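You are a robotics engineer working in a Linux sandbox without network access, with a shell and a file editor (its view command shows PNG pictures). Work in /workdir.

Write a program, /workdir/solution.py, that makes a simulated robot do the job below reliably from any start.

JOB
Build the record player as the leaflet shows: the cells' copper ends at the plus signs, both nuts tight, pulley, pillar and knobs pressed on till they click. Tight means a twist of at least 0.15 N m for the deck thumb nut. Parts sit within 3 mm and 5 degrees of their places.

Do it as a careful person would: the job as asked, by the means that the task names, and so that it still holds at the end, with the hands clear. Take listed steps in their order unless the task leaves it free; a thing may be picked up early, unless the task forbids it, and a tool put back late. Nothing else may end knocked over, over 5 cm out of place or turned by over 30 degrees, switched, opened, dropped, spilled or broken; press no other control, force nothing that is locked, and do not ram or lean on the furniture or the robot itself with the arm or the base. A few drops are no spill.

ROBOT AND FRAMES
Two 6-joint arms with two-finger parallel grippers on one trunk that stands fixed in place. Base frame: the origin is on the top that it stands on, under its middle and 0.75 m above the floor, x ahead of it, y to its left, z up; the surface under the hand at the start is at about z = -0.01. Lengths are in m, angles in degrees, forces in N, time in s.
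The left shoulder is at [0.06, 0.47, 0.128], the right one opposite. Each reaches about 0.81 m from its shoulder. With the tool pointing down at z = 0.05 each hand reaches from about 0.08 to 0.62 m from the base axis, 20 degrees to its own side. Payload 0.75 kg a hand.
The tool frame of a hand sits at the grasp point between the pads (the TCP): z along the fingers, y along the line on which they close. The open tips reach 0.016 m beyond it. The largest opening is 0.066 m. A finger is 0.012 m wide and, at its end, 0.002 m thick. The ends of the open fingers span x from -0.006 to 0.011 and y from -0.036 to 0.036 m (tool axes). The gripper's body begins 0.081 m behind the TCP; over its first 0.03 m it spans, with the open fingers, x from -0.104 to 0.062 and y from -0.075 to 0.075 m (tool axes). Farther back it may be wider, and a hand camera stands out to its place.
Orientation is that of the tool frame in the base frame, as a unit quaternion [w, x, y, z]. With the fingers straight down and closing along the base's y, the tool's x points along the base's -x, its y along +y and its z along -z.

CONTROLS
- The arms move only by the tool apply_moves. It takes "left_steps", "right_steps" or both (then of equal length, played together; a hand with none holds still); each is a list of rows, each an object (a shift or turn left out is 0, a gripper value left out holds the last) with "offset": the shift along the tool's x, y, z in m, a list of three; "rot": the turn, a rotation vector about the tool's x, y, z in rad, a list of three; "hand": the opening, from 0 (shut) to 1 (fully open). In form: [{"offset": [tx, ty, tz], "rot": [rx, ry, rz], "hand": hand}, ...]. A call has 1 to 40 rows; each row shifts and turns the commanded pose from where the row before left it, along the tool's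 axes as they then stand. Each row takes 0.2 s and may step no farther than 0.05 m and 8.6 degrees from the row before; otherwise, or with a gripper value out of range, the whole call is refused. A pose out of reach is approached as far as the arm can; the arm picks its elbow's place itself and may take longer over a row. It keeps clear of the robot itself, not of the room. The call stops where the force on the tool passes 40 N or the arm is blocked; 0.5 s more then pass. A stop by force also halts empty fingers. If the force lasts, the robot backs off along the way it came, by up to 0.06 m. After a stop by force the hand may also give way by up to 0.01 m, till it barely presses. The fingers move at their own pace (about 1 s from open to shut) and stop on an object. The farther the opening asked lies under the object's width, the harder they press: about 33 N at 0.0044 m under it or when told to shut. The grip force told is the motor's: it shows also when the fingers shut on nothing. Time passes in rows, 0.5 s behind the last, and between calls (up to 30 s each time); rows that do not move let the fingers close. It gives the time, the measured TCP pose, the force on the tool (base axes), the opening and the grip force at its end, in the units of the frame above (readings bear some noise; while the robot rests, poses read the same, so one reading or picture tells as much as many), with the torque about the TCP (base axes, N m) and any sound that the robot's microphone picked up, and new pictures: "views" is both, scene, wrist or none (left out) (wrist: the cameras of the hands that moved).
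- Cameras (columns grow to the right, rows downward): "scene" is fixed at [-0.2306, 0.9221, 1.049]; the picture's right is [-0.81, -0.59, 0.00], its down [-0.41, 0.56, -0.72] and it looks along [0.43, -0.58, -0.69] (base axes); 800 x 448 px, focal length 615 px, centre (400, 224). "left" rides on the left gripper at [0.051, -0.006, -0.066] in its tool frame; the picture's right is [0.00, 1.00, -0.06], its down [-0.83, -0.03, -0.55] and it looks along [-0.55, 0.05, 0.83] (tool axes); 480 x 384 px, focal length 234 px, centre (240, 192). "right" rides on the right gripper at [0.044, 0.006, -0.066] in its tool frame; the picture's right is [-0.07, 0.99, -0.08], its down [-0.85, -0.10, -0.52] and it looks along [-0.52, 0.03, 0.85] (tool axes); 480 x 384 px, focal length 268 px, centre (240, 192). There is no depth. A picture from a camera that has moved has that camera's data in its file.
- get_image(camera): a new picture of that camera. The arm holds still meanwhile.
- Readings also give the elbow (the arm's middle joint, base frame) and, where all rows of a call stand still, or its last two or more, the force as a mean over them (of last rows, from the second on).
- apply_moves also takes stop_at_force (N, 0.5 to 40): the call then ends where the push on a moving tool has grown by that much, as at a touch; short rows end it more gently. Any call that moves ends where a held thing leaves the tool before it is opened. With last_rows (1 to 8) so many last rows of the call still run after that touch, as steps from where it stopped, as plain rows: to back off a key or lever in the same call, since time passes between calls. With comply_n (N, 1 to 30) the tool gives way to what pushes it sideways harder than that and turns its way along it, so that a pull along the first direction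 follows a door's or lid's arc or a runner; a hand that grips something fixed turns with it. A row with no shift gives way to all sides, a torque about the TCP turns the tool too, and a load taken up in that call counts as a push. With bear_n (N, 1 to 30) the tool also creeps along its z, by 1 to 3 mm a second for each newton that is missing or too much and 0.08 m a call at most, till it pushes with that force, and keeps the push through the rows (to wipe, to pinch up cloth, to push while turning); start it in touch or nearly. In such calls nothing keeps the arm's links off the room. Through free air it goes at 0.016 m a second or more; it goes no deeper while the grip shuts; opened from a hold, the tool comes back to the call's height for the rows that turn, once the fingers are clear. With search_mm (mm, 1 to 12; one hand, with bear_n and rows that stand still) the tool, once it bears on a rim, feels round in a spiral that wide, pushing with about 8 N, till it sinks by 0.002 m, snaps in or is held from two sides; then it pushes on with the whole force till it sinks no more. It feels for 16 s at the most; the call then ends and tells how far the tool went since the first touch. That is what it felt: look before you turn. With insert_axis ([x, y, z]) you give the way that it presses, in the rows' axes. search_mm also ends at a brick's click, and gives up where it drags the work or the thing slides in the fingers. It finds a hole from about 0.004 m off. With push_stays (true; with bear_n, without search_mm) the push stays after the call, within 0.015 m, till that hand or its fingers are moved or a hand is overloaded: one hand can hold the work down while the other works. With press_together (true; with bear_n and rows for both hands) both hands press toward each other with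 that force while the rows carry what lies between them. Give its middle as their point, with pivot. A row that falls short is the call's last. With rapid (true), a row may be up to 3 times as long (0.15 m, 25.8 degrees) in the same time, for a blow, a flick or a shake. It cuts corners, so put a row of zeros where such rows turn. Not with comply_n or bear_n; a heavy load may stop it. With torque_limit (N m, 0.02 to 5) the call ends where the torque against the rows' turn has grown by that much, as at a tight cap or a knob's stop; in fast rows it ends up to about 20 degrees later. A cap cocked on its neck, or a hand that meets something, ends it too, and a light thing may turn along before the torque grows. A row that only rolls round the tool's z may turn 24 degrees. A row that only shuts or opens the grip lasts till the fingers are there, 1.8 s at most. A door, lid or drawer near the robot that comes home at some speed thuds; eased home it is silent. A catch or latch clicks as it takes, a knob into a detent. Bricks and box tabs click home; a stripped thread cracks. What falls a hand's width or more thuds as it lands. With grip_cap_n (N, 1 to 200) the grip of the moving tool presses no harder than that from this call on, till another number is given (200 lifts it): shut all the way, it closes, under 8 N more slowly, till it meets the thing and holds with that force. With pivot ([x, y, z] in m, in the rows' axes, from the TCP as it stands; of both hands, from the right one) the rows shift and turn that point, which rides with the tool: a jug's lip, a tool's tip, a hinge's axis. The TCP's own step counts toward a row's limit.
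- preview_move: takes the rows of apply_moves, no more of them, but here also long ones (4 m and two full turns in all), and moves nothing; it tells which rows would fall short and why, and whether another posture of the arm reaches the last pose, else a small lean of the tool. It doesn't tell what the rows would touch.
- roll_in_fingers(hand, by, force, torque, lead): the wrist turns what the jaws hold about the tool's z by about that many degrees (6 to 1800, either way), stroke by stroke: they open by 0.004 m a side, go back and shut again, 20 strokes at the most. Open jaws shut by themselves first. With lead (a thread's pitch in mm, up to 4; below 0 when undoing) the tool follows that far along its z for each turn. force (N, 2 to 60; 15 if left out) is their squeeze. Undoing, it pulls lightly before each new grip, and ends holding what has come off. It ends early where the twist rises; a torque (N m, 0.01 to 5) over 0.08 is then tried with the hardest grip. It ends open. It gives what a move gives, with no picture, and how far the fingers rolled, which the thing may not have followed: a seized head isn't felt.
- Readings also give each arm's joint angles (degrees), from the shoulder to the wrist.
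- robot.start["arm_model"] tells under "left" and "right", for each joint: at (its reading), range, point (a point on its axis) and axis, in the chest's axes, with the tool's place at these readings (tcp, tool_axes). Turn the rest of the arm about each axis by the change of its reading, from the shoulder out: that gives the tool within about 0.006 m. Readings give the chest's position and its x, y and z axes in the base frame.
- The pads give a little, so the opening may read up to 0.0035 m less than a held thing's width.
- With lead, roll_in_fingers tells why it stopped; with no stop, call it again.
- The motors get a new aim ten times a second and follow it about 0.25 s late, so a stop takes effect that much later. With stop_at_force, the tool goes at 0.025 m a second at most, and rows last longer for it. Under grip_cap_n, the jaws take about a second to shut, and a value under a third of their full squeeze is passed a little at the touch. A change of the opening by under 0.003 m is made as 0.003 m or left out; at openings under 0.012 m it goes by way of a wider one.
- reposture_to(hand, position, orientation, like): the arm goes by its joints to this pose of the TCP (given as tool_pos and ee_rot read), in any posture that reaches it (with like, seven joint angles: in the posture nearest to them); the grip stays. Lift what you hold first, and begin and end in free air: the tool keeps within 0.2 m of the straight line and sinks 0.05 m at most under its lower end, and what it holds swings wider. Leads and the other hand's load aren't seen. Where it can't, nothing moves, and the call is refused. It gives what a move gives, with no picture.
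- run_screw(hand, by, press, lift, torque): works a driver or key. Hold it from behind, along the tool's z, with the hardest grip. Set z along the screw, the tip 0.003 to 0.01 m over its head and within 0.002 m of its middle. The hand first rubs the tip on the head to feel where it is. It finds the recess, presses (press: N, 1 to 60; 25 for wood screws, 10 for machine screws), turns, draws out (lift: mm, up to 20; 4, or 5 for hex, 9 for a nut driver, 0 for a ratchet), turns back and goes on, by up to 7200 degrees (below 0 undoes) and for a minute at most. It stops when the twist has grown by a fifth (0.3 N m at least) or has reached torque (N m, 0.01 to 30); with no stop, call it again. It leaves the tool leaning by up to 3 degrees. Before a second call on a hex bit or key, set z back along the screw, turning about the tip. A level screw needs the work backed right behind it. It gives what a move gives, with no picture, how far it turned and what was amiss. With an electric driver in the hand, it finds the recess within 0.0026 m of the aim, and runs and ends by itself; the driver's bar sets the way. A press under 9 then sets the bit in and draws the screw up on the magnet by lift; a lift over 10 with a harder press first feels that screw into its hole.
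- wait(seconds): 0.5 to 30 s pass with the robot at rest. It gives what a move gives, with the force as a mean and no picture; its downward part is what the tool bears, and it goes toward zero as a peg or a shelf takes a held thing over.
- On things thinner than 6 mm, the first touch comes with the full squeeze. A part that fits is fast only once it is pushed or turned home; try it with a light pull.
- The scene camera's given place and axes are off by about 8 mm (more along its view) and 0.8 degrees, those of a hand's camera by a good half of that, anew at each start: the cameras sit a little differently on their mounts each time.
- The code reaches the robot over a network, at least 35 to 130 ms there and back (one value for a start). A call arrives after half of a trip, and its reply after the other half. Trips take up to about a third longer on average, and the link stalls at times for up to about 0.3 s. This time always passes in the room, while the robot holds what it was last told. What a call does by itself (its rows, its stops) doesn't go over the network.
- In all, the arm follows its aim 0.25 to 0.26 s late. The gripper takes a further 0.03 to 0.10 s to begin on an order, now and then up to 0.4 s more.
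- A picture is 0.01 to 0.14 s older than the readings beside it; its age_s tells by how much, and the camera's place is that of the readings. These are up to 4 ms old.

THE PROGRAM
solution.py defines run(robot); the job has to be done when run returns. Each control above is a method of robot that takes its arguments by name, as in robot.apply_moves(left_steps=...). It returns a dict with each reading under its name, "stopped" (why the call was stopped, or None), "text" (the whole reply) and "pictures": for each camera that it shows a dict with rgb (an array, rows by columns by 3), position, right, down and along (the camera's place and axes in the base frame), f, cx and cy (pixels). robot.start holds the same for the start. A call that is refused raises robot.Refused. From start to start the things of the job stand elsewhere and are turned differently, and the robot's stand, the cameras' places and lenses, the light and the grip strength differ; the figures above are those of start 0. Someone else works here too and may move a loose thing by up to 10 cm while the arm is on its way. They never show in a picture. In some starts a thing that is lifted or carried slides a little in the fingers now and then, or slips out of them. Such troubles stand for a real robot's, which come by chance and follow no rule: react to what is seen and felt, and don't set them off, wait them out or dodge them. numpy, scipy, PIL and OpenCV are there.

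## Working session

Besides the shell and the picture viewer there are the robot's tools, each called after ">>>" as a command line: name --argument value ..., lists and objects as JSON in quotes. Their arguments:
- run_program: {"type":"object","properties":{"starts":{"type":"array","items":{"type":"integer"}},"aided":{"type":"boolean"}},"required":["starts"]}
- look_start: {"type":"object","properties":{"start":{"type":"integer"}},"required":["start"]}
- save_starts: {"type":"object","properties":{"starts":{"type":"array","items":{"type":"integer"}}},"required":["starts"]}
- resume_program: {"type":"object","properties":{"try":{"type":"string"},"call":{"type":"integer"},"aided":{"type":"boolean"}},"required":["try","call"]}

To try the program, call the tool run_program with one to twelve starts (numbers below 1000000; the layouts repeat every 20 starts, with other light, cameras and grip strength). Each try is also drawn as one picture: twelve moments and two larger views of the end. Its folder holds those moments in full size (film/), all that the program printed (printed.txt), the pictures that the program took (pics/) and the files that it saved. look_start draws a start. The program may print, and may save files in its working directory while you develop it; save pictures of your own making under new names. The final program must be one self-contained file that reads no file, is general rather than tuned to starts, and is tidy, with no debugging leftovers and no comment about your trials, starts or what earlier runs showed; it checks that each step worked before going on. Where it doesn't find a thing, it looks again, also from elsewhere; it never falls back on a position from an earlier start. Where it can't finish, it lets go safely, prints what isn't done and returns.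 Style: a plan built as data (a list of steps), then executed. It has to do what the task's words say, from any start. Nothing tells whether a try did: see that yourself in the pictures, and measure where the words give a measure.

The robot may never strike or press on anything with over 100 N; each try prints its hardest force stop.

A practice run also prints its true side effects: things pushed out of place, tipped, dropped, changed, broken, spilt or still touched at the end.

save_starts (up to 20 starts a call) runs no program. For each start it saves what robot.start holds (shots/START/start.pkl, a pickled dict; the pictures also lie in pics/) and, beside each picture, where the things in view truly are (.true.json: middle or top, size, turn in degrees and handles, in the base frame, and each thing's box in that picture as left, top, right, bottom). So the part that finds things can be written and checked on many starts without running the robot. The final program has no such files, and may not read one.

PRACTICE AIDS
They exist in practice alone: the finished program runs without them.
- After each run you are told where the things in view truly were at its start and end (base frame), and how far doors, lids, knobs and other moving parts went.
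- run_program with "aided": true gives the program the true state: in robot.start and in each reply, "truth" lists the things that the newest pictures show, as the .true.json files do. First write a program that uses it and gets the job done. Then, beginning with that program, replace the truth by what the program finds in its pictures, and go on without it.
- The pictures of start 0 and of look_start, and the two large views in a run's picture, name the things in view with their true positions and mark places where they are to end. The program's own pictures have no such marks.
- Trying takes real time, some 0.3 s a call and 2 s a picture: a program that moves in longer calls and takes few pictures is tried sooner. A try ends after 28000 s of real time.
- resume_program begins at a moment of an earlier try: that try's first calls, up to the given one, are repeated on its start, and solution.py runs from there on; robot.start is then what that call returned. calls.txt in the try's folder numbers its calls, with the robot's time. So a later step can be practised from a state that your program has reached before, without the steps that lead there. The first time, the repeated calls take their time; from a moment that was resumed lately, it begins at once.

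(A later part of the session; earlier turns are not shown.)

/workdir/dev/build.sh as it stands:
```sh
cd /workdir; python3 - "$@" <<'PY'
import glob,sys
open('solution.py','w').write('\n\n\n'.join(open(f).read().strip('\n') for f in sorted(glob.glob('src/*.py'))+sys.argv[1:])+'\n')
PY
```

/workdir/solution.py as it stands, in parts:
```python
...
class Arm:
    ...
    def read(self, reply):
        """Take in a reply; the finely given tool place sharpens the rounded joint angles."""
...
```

```bash
cd /workdir && cat src/60_plan.py src/70_handle.py
```

```text
# ---------------------------------------------------------------------------
# Planning grips, viewpoints and ways
# ---------------------------------------------------------------------------

SLANTS = (-37, -29, -21, -14, -8, -4, 0, 4, 8, 14, 21, 29, 37, 45)
PITCHES = np.radians(np.add.outer((-180, -90, 0, 90), SLANTS)).ravel()
SPINS = np.radians(np.arange(0, 360, 10))
PLAY = 10 * MM          # how much wider than a part the fingers open
HOVER = 25 * MM
REGRIP_COST = 4.0


def hand_spheres(arm, opening):
    """Spheres that cover the hand with a margin: centre in the tool frame, and radius."""
    rows = [(0, 0, -125, 42), (0, 0, -165, 42), (0, 0, -200, 48), (45, 0, -100, 25), (-50, 0, -112, 28)]
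    rows += [(x, y, -122, 33) for x in (-65, -86) for y in (-12, 12)]
    rows += [(x, y, -93, 20) for x in (-13, 18) for y in range(-64, 65, 16)]
    rows += [(*apply(arm.mount, -8 * MM * EZ) / MM, 25)]
    for side, back in itertools.product((1, -1), (88, 74, 58, 44, 33, 24, 16, 10, 5, 0.6)):
        radius = min(0.9 + 0.307 * back, 20) / 2
        for x in np.linspace(-1.5 - 0.17 * back + radius, 8.8 + 0.28 * back - radius, 3):
            rows.append((x, side * (opening / 2 / MM + radius), FINGERTIP / MM - back, radius + 0.6 + 0.06 * back))
    return np.array(rows) * MM


def foot_gap(arm, joints, opening):
    """How far the fingers stay outside the zone round the arm's foot that the robot keeps them out of."""
    tools = arm.chain.tool(joints)
    fingers = np.array([(0, side * (opening / 2 + 4 * MM), -19 * MM) for side in (1, -1)])
    fingers = fingers @ np.swapaxes(tools[..., :3, :3], -1, -2) + tools[..., None, :3, 3]
    beside, above = norm((fingers - arm.chain.shoulder)[..., :2]) - 0.093, fingers[..., 2] - 0.088
    return np.hypot(np.maximum(beside, 0), np.maximum(above, 0)).min(-1) - 0.038


def strain(arm, tools, opening):
    """How awkward each tool pose is for the arm, or how like one that has just failed; infinite out of reach."""
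    joints = arm.joints_for(tools)
    gap = foot_gap(arm, joints, opening) / MM
    elbow, twist, bend, roll = np.moveaxis(np.degrees(joints), -1, 0)[2:]
    excess = ((56 - elbow) / 12, (42 - elbow) / 4, (elbow - 140) / 15, abs(twist) / 70, (40 - bend) / 15,
              (abs(roll) - 90) / 90, (18 + 2 * arm.refusals - gap) / 4)
    cost = sum(np.maximum(term, 0) ** 2 for term in excess)
    cost += sum(1.5 * np.exp(-(norm(joints - failed) / (30 * DEG)) ** 2) for failed in arm.setbacks)
    span, body = ((tools[..., :3, 3] - back * tools[..., :3, 2] - arm.chain.shoulder)[..., :2]
                  for back in (WRIST_TO_TCP, 0.095))
    to_trunk = -arm.chain.shoulder[:2]
    past_trunk = norm(span * np.clip(span @ to_trunk / dot(span, span), 0, 1)[..., None] - to_trunk) > 0.09
    past_shoulder = abs(norm(body) - 0.128 * np.exp(1j * np.maximum(144 - abs(roll), 0) * DEG)) > 0.082
    return np.where(arm.reaches(tools) & past_trunk & past_shoulder & (gap > -8), cost, np.inf)


def grips_on(part):
    """Tool poses in the part's frame, by hold, pitch about the closing line and spin about the hold's axis."""
    grips = np.zeros((len(part.kind.holds), len(PITCHES), len(SPINS), 4, 4)) + np.eye(4)
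    slant = abs(wrap(4 * PITCHES)) / 4
    for tools, hold in zip(grips, part.kind.holds):
        tools[..., :3, :3] = swing(EZ, hold.axis) @ leaning(SPINS, PITCHES[:, None])
        bites = (hold.bite * part.shape.unit - PAD_HALF * np.sin(slant)) / np.cos(slant)
        tools[..., :3, 3] = (np.multiply(hold.middle, part.shape.unit) - PAD_MIDDLE * tools[..., :3, 0]
                             - (FINGERTIP - bites)[:, None, None] * tools[..., :3, 2])
    return grips


def tool_costs(scene, arm, tools, opening, things, leave, easy_lean=25 * DEG):
    """The cost of each tool pose among these things; the arm must also reach it shifted by `leave`."""
    lean, roll = angle(tools[..., :3, 2], -EZ), np.arcsin(np.clip(tools[..., 2, 1], -1, 1))
    costs = (strain(arm, tools, opening) + strain(arm, tools + pose(leave) - np.eye(4), opening)) / 2
    costs += np.where(lean < 58 * DEG, (lean / easy_lean) ** 2 + (roll / (15 * DEG)) ** 2, np.inf)
    possible, spheres = np.isfinite(costs), hand_spheres(arm, opening)
    gaps = scene.clearance(tools[possible], spheres, things)
    tight = np.maximum(1 - gaps / (0.6 * MM + 0.5 * spheres[:, 3]), 0).max(1)
    costs[possible] += np.where((gaps > -1.2 * MM - 0.2 * spheres[:, 3]).all(1), 3 * tight ** 3, np.inf)
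    return costs


def grip_costs(scene, arm, part, where, leave=0.02 * EZ, easy_lean=25 * DEG):
    """The cost of each grip on the part at this pose."""
    things = scene.all_but(part) + [Thing(part.kind, part.shape, where)]
    tools = where @ grips_on(part)
    costs = np.full(tools.shape[:3], np.inf)
    for rank, hold in enumerate(part.kind.holds):
        spins = hold.one_way * abs(np.cos(SPINS)) < (0.1 if hold.spare else 0.8)
        costs[rank][:, spins] = (
            tool_costs(scene, arm, tools[rank][:, spins], hold.width * scene.unit + PLAY, things, leave, easy_lean)
            + 30 * hold.one_way * np.cos(SPINS[spins]) ** 2 + 3 * rank + 5 * hold.spare)
    return costs


def cheapest(costs, complaint):
    if not np.isfinite(np.min(costs)):
        raise Trouble(complaint)
    return np.unravel_index(np.argmin(costs), np.shape(costs))


def cheapest_grip(arms, part, costs):
    """The arm, the hold and the grip that cost least."""
    index = cheapest(costs, f"no hand can take the {part.kind.name} as needed")
    return arms[index[0]], part.kind.holds[index[1]], grips_on(part)[index[1:]]


def free_places(scene, part, count=3):
    """Bare, level places ahead of the trunk where the part may be set down."""
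    radius = norm(part.shape.edges[:, :3] - part.shape.middle).max()
    ground = scene.ground(GRID)
    points, size = GRID + ground[..., None] * EZ, 2 * int((0.8 * radius + 6 * MM) / GRID_STEP) + 1
    room = np.min([thing.distance(points + 0.03 * EZ) for thing in scene.fixtures + scene.all_but(part)], 0)
    uneven = ndimage.maximum_filter(ground, size) - ndimage.minimum_filter(ground, size)
    cost = (norm(GRID - (0.26, 0, 0)) / 0.15 + 4 * ndimage.maximum_filter(scene.clutter, size) + uneven / (2 * MM)
            + ndimage.maximum_filter(np.maximum(0.029 - room, 0), size + 4) / (4 * MM))
    inside_case = abs(ground - scene.case.pose[2, 3] - FLOOR * scene.unit) < 1e-6
    return [points[cell] for cell in peaks(np.exp(-cost) * ~inside_case * (GRID[..., 0] > 0.15), 0.06, count)]


def resting_poses(scene, part):
    """Poses in which the part may wait for a new grip."""
    poses = []
    for place, tilt in itertools.product(free_places(scene, part), part.kind.rests):
        for yaw in SPINS[:1] if part.kind.is_round and not tilt else SPINS[::4]:
            rotation = about(2, yaw) @ about(1, tilt * DEG)
            poses.append(resting(part.shape, rotation, place - rotation @ part.shape.middle * (1, 1, 0)))
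    return poses


def is_askew(part, where):
    """Whether a part at this pose is too slanted to go straight to its seat."""
    return part.kind not in (CELL, DECK, PLATTER) and abs(wrap(4 * angle(where[:3, 2], EZ))) / 4 > 7 * DEG


def route(scene, arms, part, seat_costs):
    """The next leg of the part's cheapest way to its seat: arm, hold, grip and the pose to rest at (None for the seat).

    `seat_costs` holds the cost of each grip at the seat, for each arm.
    """
    def any_spin(costs):
        all_round = np.array([part.kind.is_round and not hold.one_way for hold in part.kind.holds])
        return np.where(all_round[:, None, None], costs.min(-1, keepdims=True), costs)

    here = np.array([grip_costs(scene, arm, part, part.pose) for arm in arms])
    options = [(here + any_spin(seat_costs) + 20 * is_askew(part, part.pose), None)]
    if part.kind.rests and options[0][0].min() > REGRIP_COST + 1:
        poses = resting_poses(scene, part)
        regrips = REGRIP_COST * np.array([1 + is_askew(part, where) for where in poses])
        there = any_spin(np.array([[grip_costs(scene, arm, part, where) for arm in arms] for where in poses]))
        flat = there.reshape(len(poses), -1)
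        onward = (flat + any_spin(seat_costs).ravel()).min(1) + regrips
        onward = np.minimum(onward, [((flat + costs).min(1) + onward).min() for costs in flat] + regrips)
        options += [(here + costs + rest, where) for costs, rest, where in zip(there, onward, poses)]
    costs, where = min(options, key=lambda option: option[0].min())
    return *cheapest_grip(arms, part, costs), where


def viewpoints(scene, arm, points, standoff, count):
    """Tool poses whose camera sees the points from different sides."""
    point = points.mean(0)
    rotations = leaning(SPINS[::2], np.radians([-30, -15, 0, 15, 30, 45])[:, None]).reshape(-1, 3, 3)
    tools = np.array([pose(point - rotation @ (PAD_MIDDLE, 0, standoff), rotation) for rotation in rotations])
    eyes = (tools @ arm.mount)[:, :3, 3]
    cost = strain(arm, tools, FULL_OPENING) + (angle(tools[:, :3, 2], -EZ) / (40 * DEG)) ** 2
    cost[scene.clearance(tools, hand_spheres(arm, FULL_OPENING), scene.parts).min(1) < 8 * MM] = np.inf
    cost += [5 * scene.case.hides([point], eye)[0] for eye in eyes]
    cost -= [8 * scene.outlooks[arm].shows(apply(inverse(tool), points)).mean() for tool in tools]
    chosen, joints = [], arm.joints
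    while len(chosen) < count and np.isfinite(cost).any():
        best = np.argmin(cost + 0.25 * abs(arm.joints_for(tools) - joints)[:, 5])
        chosen.append((cost[best], tools[best]))
        cost = cost + 4 * np.exp(-(angle(eyes - point, eyes[best] - point) / (28 * DEG)) ** 2)
        joints = arm.joints_for(tools[best])
    return chosen


def nearest_reach(arm, tool, reach=LONGEST_REACH):
    """Joint angles for the tool pose, drawn in toward the shoulder as far as the reach needs."""
    wrist = apply(tool, -WRIST_TO_TCP * EZ) - arm.chain.shoulder
    excess = norm(wrist[:2]) - np.sqrt(max(reach ** 2 - wrist[2] ** 2, 0.2 ** 2))
    return np.clip(arm.joints_for(shifted(tool, -max(excess, 0) * unit(wrist * (1, 1, 0)))), JOINT_LOW, JOINT_HIGH)


def climb(arm, joints, height, reach):
    """Stations from these joint angles up to a height, away from the arm's foot, and there drawn in to a reach."""
    tool = arm.tool_at(joints)
    rise, outward = max(height - tool[2, 3], 0), unit((tool[:3, 3] - arm.chain.shoulder) * (1, 1, 0))
    crowded = max(0.025 - foot_gap(arm, joints, FULL_OPENING), 0)
    tools = [shifted(tool, step * EZ + np.clip(step - 0.015, 0, crowded) * outward)
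             for step in np.linspace(0, rise, 2 + int(rise / 0.015))]
    return [nearest_reach(arm, tool) for tool in tools] + [nearest_reach(arm, tools[-1], reach)]


def way_to(scene, arm, goal):
    """Stations that take the hand and its load up, across and down to these joint angles."""
    spheres = hand_spheres(arm, FULL_OPENING)
    if arm.held:
        points = apply(arm.grip, arm.held.shape.edges[::4, :3])
        spheres = np.vstack([spheres, np.c_[points, np.zeros(len(points))]])
    lowest, options = min(arm.tool[2, 3], arm.tool_at(goal)[2, 3]), []
    for rise, reach in itertools.product((0, 0.025, 0.05, 0.075, 0.1, 0.13, 0.17), (LONGEST_REACH, 0.52, 0.44)):
        up, down = climb(arm, arm.joints, lowest + rise, reach), climb(arm, goal, lowest + rise, reach)[::-1]
        across = up[-2:] + down[:2]
        path = np.vstack([np.linspace(a, b, n) for a, b, n in zip(across, across[1:], (6, 40, 6))])
        gap = min(scene.clearance(arm.tool_at(path), spheres, scene.all_but(arm.held)).min(),
                  foot_gap(arm, path, FULL_OPENING).min())
        options.append((gap - 0.02 * rise, up + down))
        if gap > 18 * MM:
            break
    gap, stations = max(options, key=lambda option: option[0])
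    if gap < -4 * MM:
        raise Trouble(f"the {arm.name} hand has no free way")
    return stations
# ---------------------------------------------------------------------------
# Looking for parts, taking them up and setting them down
# ---------------------------------------------------------------------------

# Hand poses about an arm's own shoulder: bearing toward the middle, radius, height, roll and lean.
PARKED = (-5, 0.23, 0.24, 0, 0)
SURVEY = ((40, 0.36, 0.22, 0, 10), (62, 0.47, 0.19, -50, 10), (68, 0.44, 0.19, 10, -10), (80, 0.35, 0.21, 25, -10),
          (85, 0.26, 0.19, -80, -5), (72, 0.22, 0.21, -5, -15), (52, 0.31, 0.19, 110, -5), (35, 0.21, 0.21, 0, -12),
          (22, 0.30, 0.19, -110, -5), (5, 0.23, 0.20, 30, -5), (0, 0.36, 0.21, -15, -5), (5, 0.48, 0.19, 75, -5),
          (12, 0.48, 0.19, -10, -5), (26, 0.40, 0.20, 0, -10), (42, 0.44, 0.20, -110, -10),
          (55, 0.42, 0.20, 115, -10), (50, 0.52, 0.16, 5, 5), (52, 0.36, 0.16, -25, 25))
SLIP_SCALE = np.repeat((4.5 * MM, 9 * DEG), 3)
SLIP_DOUBT = (0.15, 0.15, 0.05, 0.25, 0.25, 0.25)   # the most support that a slip must gain to be believed


def posture(arm, bearing, radius, height, roll, lean):
    yaw = -arm.side * bearing * DEG
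    place = np.r_[arm.chain.shoulder[:2] + radius * np.array([np.cos(yaw), np.sin(yaw)]), height]
    return arm.chain.joints(pose(place, leaning(yaw - arm.side * roll * DEG, lean * DEG)))


class Handler:
    """Both arms and the scene; one arm works at a time."""

    def __init__(self, robot):
        self.arms = [Arm(robot, name) for name in HANDS]
        self.scene = None
        self.survey_rises = itertools.cycle((0.0, 0.02, 0.01))
        for arm in self.arms:
            arm.confirm_aim()

    def survey(self):
        """Pictures of the whole workplace from well above it, each time from other heights."""
        views, rise = [], next(self.survey_rises)
        for arm in self.arms:
            self.park(arm)
        for arm in self.arms:
            for station in SURVEY:
                arm.go([posture(arm, *np.add(station, (0, 0, rise, 0, 0)))], opening=FULL_OPENING, rest=1)
                views.append(arm.picture())
            self.park(arm)
        return views

    def park(self, arm):
        goal = posture(arm, *PARKED)
        if abs(goal - arm.joints).max() > 3 * DEG:
            arm.go(way_to(self.scene, arm, goal) if self.scene else [goal])

    def travel(self, arm, tool, **options):
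        for other in self.arms:
            if other is not arm:
                self.park(other)
                other.sure_of_aim = False
        arm.go(way_to(self.scene, arm, nearest_reach(arm, tool)), rest=1, **options)
        arm.confirm_aim()

    def look_at(self, points, standoff, count):
        """Pictures of the points from several sides, by the arm that is better placed."""
        options = [(viewpoints(self.scene, arm, points, standoff, count), arm) for arm in self.arms if not arm.held]
        chosen, arm = min(options, key=lambda option: sum(cost - 50 for cost, _ in option[0])
                          + 4 * norm(option[1].tool[:3, 3] - points.mean(0)))
        views = []
        for _, tool in chosen:
            self.travel(arm, tool, opening=FULL_OPENING)
            views.append(arm.picture())
        if not views:
            raise Trouble("no hand camera gets near enough")
        return views

    def look_round(self, place):
        """Pictures of the ground round a place; they also show anew what clutters it."""
        views = self.look_at(np.r_[place[:2], self.scene.ground(place)] + 0.06 * CROSS, 0.17, 4)
        self.scene.note_clutter(views, norm((GRID - place)[..., :2]) < 0.12)
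        return views

    def inspect(self, part, expected=lambda: ()):
        """Measure how a part lies; if it is not there any more, look for it."""
        scene, size = self.scene, norm(np.ptp(part.shape.edges[:, :3], axis=0))
        for _ in range(3):
            sides = 4 if part.kind is KNOB and part.pose[2, 2] < 0.9 else 2
            views = self.look_at(part.corners, min(0.055 + 0.4 * size, 0.15), sides)
            if part.kind not in OUTLINES and scene.plate.distance(part.middle[None])[0] < 0.035:
                scene.sight(scene.plate, views)
            if scene.measure(part, views, expected()):
                return
            last = part.middle
            self.seek(part)
            if part.kind in OUTLINES and norm(part.middle - last) < 3 * MM:
                return
        raise Trouble(f"the {part.kind.name} cannot be made out")

    def seek(self, part):
        """Find a part again: first round its last place, then everywhere."""
        scene, views = self.scene, self.look_round(part.middle)
        if not scene.find_again(part, views, part.middle, 0.16) and not scene.find_again(part, views + self.survey()):
            raise Trouble(f"the {part.kind.name} is lost")

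    def next_leg(self, part, seat_costs):
        """Plan the part's route; a place to set it down is looked at first, and the plan made anew."""
        looked = []
        while True:
            *leg, rest = route(self.scene, self.arms, part, seat_costs)
            if rest is None or any(norm(apply(rest, part.shape.middle) - place) < 0.06 for place in looked):
                return *leg, rest
            looked.append(apply(rest, part.shape.middle))
            self.look_round(looked[-1])

    def follow_up(self, arm, part, height_doubt=0.5):
        """Correct the place of a part under the open hand, as that hand sees it."""
        def fit_from(start):
            trust = trusting(start, np.multiply((1.2, 1.2, height_doubt), MM), np.radians([0.3, 0.3, 2]))
            return fit_shape(part.shape, views, start, trust, (7, 5, 3, 2), self.scene.around(part.middle, part))

        views = [arm.picture()]
        fits = [fit_from(part.pose)] + [fit_from(shifted(part.pose, shift)) for shift in 3 * MM * CROSS]
        fit = max(fits, key=lambda fit: fit.support + 0.15 * (fit is fits[0]))
        if fit.support < (0.2 if part.kind is TONE_ARM else 0.35):
            raise Trouble(f"the {part.kind.name} is not where it was")
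        part.pose = fit.pose

    def hover(self, arm, part, hold, grip):
        self.travel(arm, shifted(part.pose @ grip, HOVER * EZ), opening=hold.width * self.scene.unit + PLAY)
        self.follow_up(arm, part)

    def pick(self, arm, part, hold, grip):
        self.hover(arm, part, hold, grip)
        arm.slide(shifted(part.pose @ grip, 10 * MM * EZ), pace=0.4)
        arm.creep(shifted(part.pose @ grip, 4 * MM * EZ))
        arm.settle(part.pose @ grip, np.multiply((1.8, 1.8, 1.2), MM))
        if not arm.shut_on(hold.width * self.scene.unit):
            raise Trouble(f"the fingers missed the {part.kind.name}")
        arm.held, arm.hold, arm.grip = part, hold, inverse(arm.tool) @ part.pose
        arm.grip[1, 3] -= apply(arm.grip, np.multiply(hold.middle, self.scene.unit))[1]
        self.scene.clutter[part.distance(GRID + part.middle * EZ) < 18 * MM] = 0

    def has_lost(self, arm):
        return arm.opening < arm.hold.width * self.scene.unit - 4.5 * MM

    def check_grip(self, arm, view):
        """Measure how the part sits in the fingers; the less likely a slip, the better it must match the view."""
        def fit_from(side, drop, pitch, yaw):
            start = from_twist(np.r_[side * MM, 0, drop * MM, 0, pitch * DEG, yaw * DEG]) @ before
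            trust = trusting(start, np.multiply((0.08, 0.2, 1.5) if drop else (1, 0.2, 0.2), MM),
                             np.radians([0.5, 4 if abs(pitch) > 10 else 1, 1 if yaw else 0.5]))
            fit = fit_shape(arm.held.shape, views, start, trust, (5, 4, 3, 2))
            slip = to_twist(fit.pose @ inverse(before))
            return fit.support - np.minimum((slip / SLIP_SCALE) ** 2, SLIP_DOUBT).sum(), fit.pose

        if self.has_lost(arm):
            raise Trouble(f"the {arm.held.kind.name} has slipped out")
        pads = pose(BETWEEN_PADS, swing(EZ, -view.tool[2, :3] * (1, 0, 1)))     # its z points the way things fall
        views, before = [view.seen_from(view.tool @ pads)], inverse(pads) @ arm.grip
        spins = (0,) if arm.held.kind.is_round else (-7, -4.5, -3, -1.5, 0, 1.5, 3, 4.5, 7)
        slips = ([(side, 0, 0, 0) for side in (-5, -2.5, 2.5, 5)]
                 + [(0, drop, pitch, 0) for drop in (2, 3.5, 5, 7) for pitch in spins]
                 + [(0, 0, pitch, yaw) for pitch in spins for yaw in spins]
                 + [(0, 0, pitch, 0) for pitch in (-33, -22, -11, 11, 22, 33)])
        after = max(itertools.starmap(fit_from, slips), key=lambda option: option[0])[1]
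        arm.grip = pads @ after
        if angle(before[:3, 2], after[:3, 2]) > 9 * DEG:
            raise Trouble(f"the {arm.held.kind.name} has turned in the fingers")

    def best_turn(self, arm, poses, leave, easy_lean=25 * DEG):
        """Of these poses for the held part, and all their turns if it is round, the one that suits the arm best."""
        part = arm.held
        poses = np.array([where @ pose(rotation=spin) for where in poses
                          for spin in about(2, SPINS if part.kind.is_round else SPINS[:1])])
        costs = tool_costs(self.scene, arm, poses @ inverse(arm.grip), arm.opening + PLAY, self.scene.all_but(part),
                           leave, easy_lean)
        return poses[cheapest(costs, f"the hand cannot bring the {part.kind.name} there")]

    def let_go(self, arm, leave=0.02 * EZ):
        """Take the strain off the part, open the fingers and draw back."""
        arm.held.pose = arm.tool @ arm.grip
        arm.held = None
        arm.creep(arm.tool)
        arm.fingers(arm.hold.width * self.scene.unit + PLAY)
        arm.slide(shifted(arm.tool, leave), pace=0.4)

    def put_down(self, arm, where):
        where = self.best_turn(arm, [where], 0.012 * EZ)
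        self.travel(arm, shifted(where @ inverse(arm.grip), HOVER * EZ))
        self.check_grip(arm, arm.picture())
        arm.slide(shifted(where @ inverse(arm.grip), 4 * MM * EZ), pace=0.4)
        arm.lower(shifted(where @ inverse(arm.grip), -5 * MM * EZ))
        self.let_go(arm)

    def free_hands(self):
        """After trouble: put back what a hand still carries, and let go of anything else."""
        for arm in self.arms:
            if arm.held and self.has_lost(arm):
                part, where, arm.held = arm.held, arm.tool @ arm.grip, None
                part.pose = resting(part.shape, where[:3, :3], np.r_[where[:2, 3], self.scene.ground(where[:3, 3])])
            if arm.held:
                self.put_down(arm, arm.held.pose)
            elif arm.squeeze > 3:
                arm.fingers(arm.opening + PLAY)
```

```bash
cd /workdir && cat src/80_steps.py
```

```text
# ---------------------------------------------------------------------------
# The plan, and how its steps are carried out
# ---------------------------------------------------------------------------

@dataclass(frozen=True, eq=False)
class Joint:
    """How a part goes into its seat."""
    push: float         # the downward push with which it is seated (N)
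    beyond: float       # how far past its seat the hand may aim
    proofs: int = 0     # how often it is tried for its click or its twist, though it looks home


LOOSE, THREAD = Joint(TOUCH, 4 * MM), Joint(TOUCH, 4 * MM, 3)
SNUG, CLICK = Joint(2 * TOUCH, 1.5 * MM), Joint(FIRM, 4 * MM, 3)
SIDEWAYS = Joint(TOUCH / 2, 1 * MM)


@dataclass(frozen=True)
class Step:
    what: str
    kind: Kind
    base: Kind                  # what it goes on
    seat: tuple                 # where its origin ends, in the base's frame (mm)
    depth: float                # how far it goes from its first touch to its seat (mm)
    entry: float                # how far it must sink under a light touch to count as having found its way in
    fit: Joint
    axis: tuple = (0, 0, 1)     # the part's z in the base's frame
    out: tuple = (0, 0, 1)      # the side from which it comes


PLAN = [
    Step("speaker in its ring", SPEAKER, CASE, (*SPEAKER_AXIS, FLOOR), 6, 3, LOOSE),
    Step("motor in its ring", MOTOR, CASE, (*MOTOR_AXIS, FLOOR), 8, 4.5, LOOSE),
    Step("first cell, copper end at the plus sign", CELL, CASE, (*HOLDERS[0], 22.3), 11, 0, SNUG, (1, 0, 0)),
    Step("second cell, copper end at the plus sign", CELL, CASE, (*HOLDERS[1], 22.3), 11, 0, SNUG, (1, 0, 0)),
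    Step("deck over the studs", DECK, CASE, (0, 0, DECK_TOP), 16.5, 11, LOOSE),
    Step("first nut tight", NUT, DECK, (*STUDS[0], 0), 12.2, 3.3, THREAD),
    Step("second nut tight", NUT, DECK, (*STUDS[1], 0), 12.2, 3.3, THREAD),
    Step("pillar pressed in", PILLAR, DECK, (*PILLAR_AXIS, -10), 10, 3, CLICK),
    Step("pulley pressed on", PULLEY, MOTOR, (0, 0, 44), 9, 3, CLICK),
    Step("first knob pressed on", KNOB, DECK, (*KNOB_SHAFTS[0], 3), 9, 3, CLICK),
    Step("second knob pressed on", KNOB, DECK, (*KNOB_SHAFTS[1], 3), 9, 3, CLICK),
    Step("idler on its pin", IDLER, DECK, (*IDLER_AXIS, 5), 9.5, 3.5, LOOSE),
    Step("platter on its boss", PLATTER, DECK, (*PLATTER_AXIS, 5.4), 10, 6, LOOSE),
    Step("tone arm on the pillar and in its rest", TONE_ARM, DECK, (*PILLAR_AXIS, 16.2), 14, 4.5, LOOSE,
         (0, -0.02, 1)),
    Step("counterweight on the tone arm", WEIGHT, TONE_ARM, (0, 16, TUBE_HEIGHT), 18.4, 8, SIDEWAYS,
         (0, 1, 0), (0, 1, 0)),
]

PITCH = 1.0 * MM        # of the studs' thread
TIGHT = 0.15            # N m
IDLE_TWIST = 0.12       # what the wrist's own friction adds to a twist, till it is measured
MISHAPS = (Trouble, ValueError)     # a picture with too little in it can leave a fit without a solution


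def rolled(tool, roll):
    """The tool turned about the line from the wrist to the point between the pads."""
    return tool @ turned(np.eye(4), turn(unit(BETWEEN_PADS + WRIST_TO_TCP * EZ) * roll), BETWEEN_PADS)


class Builder(Handler):

    def __init__(self, robot):
        super().__init__(robot)
        self.done = {}          # each part that is home, and its step
        self.jostled = set()    # those of them that may have been pushed askew since

    def find_kit(self, plan):
        for _ in range(3):
            try:
                views = self.survey()
                self.scene = Scene(self.arms, views)
                return self.scene.discover([step.kind for step in plan if step.kind is not DECK] + [STAND], views)
            except MISHAPS as trouble:
                print(f"Surveying: {trouble}; looking again")
        raise Trouble("the kit cannot be made out")

    def base(self, step):
        return next(part for part in self.scene.parts if part.kind is step.base)

    def way_out(self, step):
        return self.base(step).pose[:3, :3] @ step.out

    def seats(self, step, part):
        """The poses at which the part may end."""
        seat = self.base(step).pose @ pose(np.multiply(step.seat, self.scene.unit), swing(EZ, step.axis))
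        return [seat, upside_down(part.shape, seat)] if step.kind.two_way else [seat]

    def way_left(self, step, part, where):
        return apply(where - self.seats(step, part)[0], part.shape.middle) @ self.way_out(step)

    def near_seat(self, step, part):
        """Poses on the way into the seat, if the part is thought to be about there."""
        poses = [shifted(self.seats(step, part)[0], rise * MM * self.way_out(step))
                 for rise in np.arange(0, step.depth, 3.5)]
        return poses if norm(apply(poses[0], part.shape.middle) - part.middle) < 0.04 else []

    def rise(self, step, part):
        """How far the part stands out of its seat; None unless it is squarely on its way in."""
        seat, out = max(self.seats(step, part), key=lambda seat: seat[:3, 2] @ part.pose[:3, 2]), self.way_out(step)
        if part.kind.is_round:
            seat = pose(seat[:3, 3], swing(part.pose[:3, 2], seat[:3, 2]) @ part.pose[:3, :3])
        offsets = apply(part.pose - seat, part.shape.edges[:, :3])
        along = offsets @ out
        square = norm(offsets - np.outer(along, out)).max() < 5 * MM and np.ptp(along) < 5 * MM
        return along.mean() if square and -4 * MM < along.mean() < (step.depth - 1) * self.scene.unit else None

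    def choose(self, step):
        scene = self.scene
        loose = [part for part in scene.parts if part.kind is step.kind and part not in scene.built]
        for _ in range(3):
            loose = loose or scene.discover([step.kind], self.survey())
        if not loose:
            raise Trouble(f"no {step.kind.name} was found")
        return min(loose, key=lambda part: norm(part.middle - self.seats(step, part)[0][:3, 3]))

    def carry_out(self, step):
        """Look at the part and do what it needs next, till it is seen or felt to be home."""
        scene, part = self.scene, self.choose(step)
        finish = {SNUG: self.tamp, CLICK: self.tamp, THREAD: self.screw_down}.get(step.fit, self.push_home)
        troubles, proofs, rise, upset = 0, 0, None, False
        for _ in range(20):
            try:
                if upset:
                    self.free_hands()
                    self.inspect(scene.plate)
                    upset = False
                self.reseat_jostled()
                if troubles >= 2 and rise is None:
                    troubles = 0
                    self.seek(part)
                self.inspect(part, lambda: self.near_seat(step, part))
                if self.press_popped():
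                    continue
                rise = self.rise(step, part)
                if rise is None:
                    home, proofs = self.bring(step, part), 0
                else:
                    home = rise < 1.8 * MM and proofs >= step.fit.proofs or finish(step, part)
                    proofs += 1
                if home:
                    part.pose = self.seats(step, part)[0]
                    scene.built.append(part)
                    self.done[part] = step
                    for arm in self.arms:
                        arm.setbacks.clear()
                    return
            except MISHAPS as trouble:
                print(f"{step.what}: {trouble}; looking again")
                troubles, upset = troubles + 1, True
                for arm in self.arms:
                    arm.setbacks.append(arm.joints)
        raise Trouble(f"the {step.kind.name} would not go home")

    def reseat_jostled(self):
        while self.jostled:
            part = self.jostled.pop()
            self.scene.built = [other for other in self.scene.built if other is not part]
            self.carry_out(self.done[part])

    def press_popped(self):
        """Press home again whatever was heard to pop loose; tells whether there was anything."""
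        clicked, popped = [part for part, step in self.done.items() if step.fit is CLICK], set()
        for arm in self.arms:
            popped |= {min(clicked, key=lambda part: norm(part.middle - place)) for place in arm.pops if clicked}
            arm.pops.clear()
        for part in popped:
            self.press_again(part)
        return bool(popped)

    def press_again(self, part):
        for _ in range(3):
            with suppress(*MISHAPS):
                self.inspect(self.scene.plate)
                if self.tamp(self.done[part], part):
                    return
        print(f"The {part.kind.name} was heard to pop loose, but not to click again.")

    def bring(self, step, part):
        """Take the part one leg of its way: to its seat, or to a place for a new grip. Tells whether it clicked."""
        scene, leave = self.scene, (step.depth + 3) * MM * self.way_out(step)
        easy_lean = (10 if step.fit is THREAD else 25) * DEG
        costs = np.min([[grip_costs(scene, arm, part, seat, leave, easy_lean) for arm in self.arms]
                        for seat in self.seats(step, part)], 0)
        costs[:, [hold.spare for hold in part.kind.holds]] = np.inf
        arm, hold, grip, rest = self.next_leg(part, costs)
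        self.pick(arm, part, hold, grip)
        if rest is not None:
            return self.put_down(arm, rest)
        heard = arm.clicks
        self.insert(arm, step, self.best_turn(arm, self.seats(step, part), leave, easy_lean))
        self.press(arm, step)
        return step.fit is CLICK and arm.clicks > heard

    def insert(self, arm, step, seat):
        """Bring the held part before its seat, line it up by sight and feel it in."""
        scene, base, out = self.scene, self.base(step), self.way_out(step)
        seat = inverse(base.pose) @ shifted(seat, step.depth * scene.unit * out)

        def mouth(gap=0.0):
            return shifted(base.pose @ seat @ inverse(arm.grip), gap * out)

        self.travel(arm, shifted(mouth(5 * MM), 0.03 * EZ))
        for spread in (None, 1.0 * MM, 1.4 * MM, 2.0 * MM):
            view = arm.picture()
            self.check_grip(arm, view)
            if not scene.sight(scene.plate, [view]) and step.kind not in (DECK, PLATTER) and not spread:
                raise Trouble("the case is not where it was")
            if base.kind is MOTOR:
                scene.sight_boss(base, view)
            elif base is not scene.plate:
                scene.sight(base, [view])
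            if spread:
                arm.slide(mouth(3 * MM), pace=0.4)
                if self.feel_in(arm, mouth(), step, spread):
                    return
            arm.slide(mouth(7 * MM), pace=0.4, rest=1)
        raise Trouble(f"the {step.kind.name} did not find its seat")

    def feel_in(self, arm, mouth, step, spread):
        """Try the likeliest places round the mouth; tells whether the part went in."""
        across, attempt = swing(EZ, self.way_out(step))[:, :2], self.run_up if step.fit is SIDEWAYS else self.peck
        spots = np.array(list(itertools.product(np.arange(-20, 21) * 0.25 * MM, repeat=2)))
        chance, drift = np.exp(-0.5 * (norm(spots) / spread) ** 2), np.zeros(2)
        for count in range(8):
            spot = spots[chance.argmax()]
            landing, went_in = attempt(arm, shifted(mouth, across @ (spot - drift)), step)
            if went_in:
                return True
            landed, ended = ((tool - mouth)[:3, 3] @ across for tool in (landing, arm.tool))
            drift = np.clip(drift + (landed - spot) / (2 + count / 2), -3 * MM, 3 * MM)
            for tried in (landed, ended):
                chance *= 1 - 0.6 * np.exp(-2 * (norm(spots - tried) / spread) ** 2)
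        return False

    def peck(self, arm, mouth, step):
        """Lower the part lightly; returns the tool's pose as it landed, and whether it sank in."""
        arm.settle(shifted(mouth, 2.5 * MM * EZ), 2 * MM)
        arm.creep(mouth)
        landing = arm.tool
        arm.creep(shifted(mouth, -step.fit.beyond * EZ))
        return landing, arm.lower(shifted(mouth, -step.entry * MM * EZ)) <= 0

    def run_up(self, arm, mouth, step):
        """Slide the part on from the side; returns the tool's pose as it arrived, and whether it went on."""
        out, margin = self.way_out(step), 3 * MM
        self.jostled.add(self.base(step))
        arm.glide(shifted(mouth, 7 * MM * out), out)
        arm.glide(shifted(mouth, 1.5 * MM * out), -out)
        landing = arm.tool
        return landing, arm.glide(shifted(mouth, -(step.entry * MM + margin) * out), -out) < margin

    def press(self, arm, step):
        """Push the held part home and let go."""
        way, left = -self.way_out(step), self.way_left(step, arm.held, arm.tool @ arm.grip)
        goal = shifted(arm.tool, (left + step.fit.beyond) * way)
        with suppress(Resisted):
            if step.fit is SIDEWAYS:
                self.jostled.add(self.base(step))
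                arm.glide(goal, way, step.fit.push)
            else:
                arm.lower(goal, step.fit.push)
        self.let_go(arm)

    def grip_in_place(self, part, easy_lean):
        return cheapest_grip(self.arms, part, [grip_costs(self.scene, arm, part, part.pose, easy_lean=easy_lean * DEG)
                                               for arm in self.arms])

    def push_home(self, step, part):
        arm, hold, grip = self.grip_in_place(part, 25)
        self.pick(arm, part, hold, grip)
        self.press(arm, step)

    def tamp(self, step, part):
        """Press on the part with a fingertip on each side of its middle; tells whether it clicked as it should."""
        def touching(rotation, gap=0.0):
            lowest = PAD_MIDDLE - 0.9 * PAD_HALF * np.clip(rotation[2, 0] / (4 * DEG), -1, 1) * abs(part.pose[2, 2])
            return pose(part.middle + (top + gap) * EZ - rotation @ (lowest, 0, FINGERTIP), rotation)

        scene, heights = self.scene, np.arange(0, 40, 0.25) * MM
        opening = 0.45 * part.kind.holds[0].width * scene.unit
        column = part.middle + opening / 2 * scene.plate.pose[:3, 0] + np.outer(heights, EZ)
        top = max(heights[thing.distance(column) < 0].max(initial=0) for thing in scene.parts)
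        rotations = leaning(SPINS, PITCHES[abs(PITCHES) < 40 * DEG, None]).reshape(-1, 3, 3)
        tools = np.array([touching(rotation, 3 * MM) for rotation in rotations])
        costs = [tool_costs(scene, arm, tools, opening, scene.all_but(part), HOVER * EZ, 8 * DEG)
                 + 20 * (rotations[:, :, 0] @ part.pose[:3, 2]) ** 2 for arm in self.arms]
        hand, index = cheapest(costs, f"no hand can press on the {part.kind.name}")
        arm, rotation = self.arms[hand], rotations[index]
        self.travel(arm, touching(rotation, 15 * MM), opening=0.045)
        if part in scene.built:
            scene.sight(scene.plate, [arm.picture()])
        else:
            self.follow_up(arm, part)
        arm.fingers(opening)
        arm.slide(touching(rotation, 5 * MM), pace=0.4)
        arm.settle(touching(rotation, 2.5 * MM), np.multiply((1, 1, 3), MM))
        goal, heard = touching(rotation, -self.way_left(step, part, part.pose) - step.fit.beyond), arm.clicks
        with suppress(Resisted):
            arm.lower(goal, HARD if step.fit is CLICK else FIRM)
        arm.slide(shifted(arm.tool, HOVER * EZ), pace=0.4)
        return step.fit is CLICK and arm.clicks > heard

    def stroke(self, arm, centre):
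        """Tool poses of the longest free clockwise turn with this point between the pads."""
        wrist, pads = apply(arm.tool, -WRIST_TO_TCP * EZ), apply(arm.tool, BETWEEN_PADS)
        tool = shifted(turned(arm.tool, swing(pads - wrist, centre - wrist), pads), centre - pads)
        rolls = np.radians(np.arange(-160, 161, 20)) - arm.joints[5]
        tools = np.array([rolled(tool, roll) for roll in rolls])
        gaps = self.scene.clearance(tools, hand_spheres(arm, FULL_OPENING), []).min(1)
        nearest = abs(rolls).argmin()
        spans = ndimage.label(gaps >= min(gaps[nearest], 5 * MM))[0]
        return tools[spans == spans[nearest]]

    def take_nut(self, arm, nut, width):
        """Turn the open hand back and grip the nut; returns the tool poses of the next stroke."""
        path = arm.joints_for(self.stroke(arm, nut.middle + 2 * MM * EZ))
        arm.follow(path[path[:, 5] < max(arm.joints[5], path[0, 5] + DEG)][::-1], rapid=True, rest=1)
        arm.confirm_aim()
        self.follow_up(arm, nut, 0.2)
        tools = self.stroke(arm, nut.middle + MM * EZ)
        arm.settle(tools[0], 1.5 * MM)
        if not arm.shut_on(width):
            raise Trouble("the fingers missed the nut")
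        arm.relax()
        return tools

    def screw_down(self, step, nut):
        """Run the nut down stroke by stroke, till it resists a fresh grip at once; tells whether it is tight."""
        arm, hold, grip = self.grip_in_place(nut, 4)
        self.hover(arm, nut, hold, grip)
        arm.slide(shifted(nut.pose @ grip, 2 * MM * EZ), pace=0.4)
        width, idle_twists, twist, wanted = hold.width * self.scene.unit, [IDLE_TWIST], 0.0, 1.6 * TIGHT
        for _ in range(16):
            tools = self.take_nut(arm, nut, width)
            left, start = max(self.way_left(step, nut, nut.pose), 0), arm.joints[5]
            tools[:, 2, 3] -= np.linspace(0, min(left, PITCH * len(tools) / 18), len(tools))
            if left > 2 * PITCH and twist < TIGHT and self.runs_free(arm, tools, np.median(idle_twists)):
                idle_twists.append(arm.twist)
            else:
                twist = self.tighten(arm, nut, arm.joints_for(tools[-1])[5], np.median(idle_twists))
                wanted = max(wanted - 0.15 * TIGHT * (twist > TIGHT), 1.1 * TIGHT)
            roll = arm.joints[5] - start
            nut.pose = shifted(nut.pose, -min(PITCH * roll / (2 * np.pi), left) * EZ)
            arm.fingers(width + PLAY)
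            arm.sure_of_aim, tight = False, twist > wanted and roll < 60 * DEG
            if tight:
                break
        arm.slide(shifted(arm.tool, HOVER * EZ), pace=0.4)
        self.inspect(self.scene.plate)
        return tight and self.way_left(step, nut, nut.pose) < 2.5 * MM

    def runs_free(self, arm, tools, idle_twist):
        """Make a quick stroke; tells whether nothing resisted."""
        try:
            arm.follow(arm.joints_for(tools), rapid=True, torque_limit=0.06)
        except Resisted:
            return False
        return arm.twist < idle_twist + TIGHT / 2

    def tighten(self, arm, nut, last_roll, idle_twist):
        """Turn on step by step, finely where the nut may be down, while the pads stay on it; returns its twist."""
        twists, fine_steps = [0.0, 0.0], 0
        while fine_steps < 18 and np.mean(sorted(twists)[-2:]) < 1.7 * TIGHT and arm.aim[5] < last_roll:
            fine_steps = fine_steps + 1 if len(twists) < 6 or max(twists[-6:]) > TIGHT / 2 else 0
            roll = (2.5 if fine_steps else 6) * DEG
            aim = shifted(rolled(arm.chain.tool(arm.aim), roll), -PITCH * roll / (2 * np.pi) * EZ)
            arm.send([arm.chain.joints(aim)])
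            twists.append(arm.twist - idle_twist)
            if abs(apply(inverse(arm.tool), nut.middle)[0] - PAD_MIDDLE) > 0.6 * PAD_HALF:
                break
        return np.mean(sorted(twists)[-2:])


def run(robot):
    builder, left = Builder(robot), list(PLAN)
    try:
        builder.find_kit(PLAN)
        while left:
            builder.carry_out(left[0])
            print("Done:", left.pop(0).what)
    except MISHAPS as trouble:
        print(f"Gave up: {trouble}. Not done:", "; ".join(step.what for step in left))
    with suppress(Trouble):
        builder.free_hands()
    for arm in builder.arms:
        with suppress(Trouble):
            builder.park(arm)
```

```bash
cd /workdir && cp -r src /tmp/src_run038 && bash dev/build.sh dev/harness.py dev/log.py full.py && python3 -c "import ast;ast.parse(open('solution.py').read())" && wc -l solution.py && cat full.py | head -50 && df -h /workdir | tail -1 && ps aux | grep python | head
```

```text
2523 solution.py
_run=run
def run(robot):
    _run(Tap(robot)); say('END',CTX['n'],'t',CTX['t'],'cpu %d'%time.process_time())
/dev/vda        252G   20G   62G  25% /
agent    24650  0.0  0.0   4320  2644 ?        S    08:32   0:00 grep python
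```

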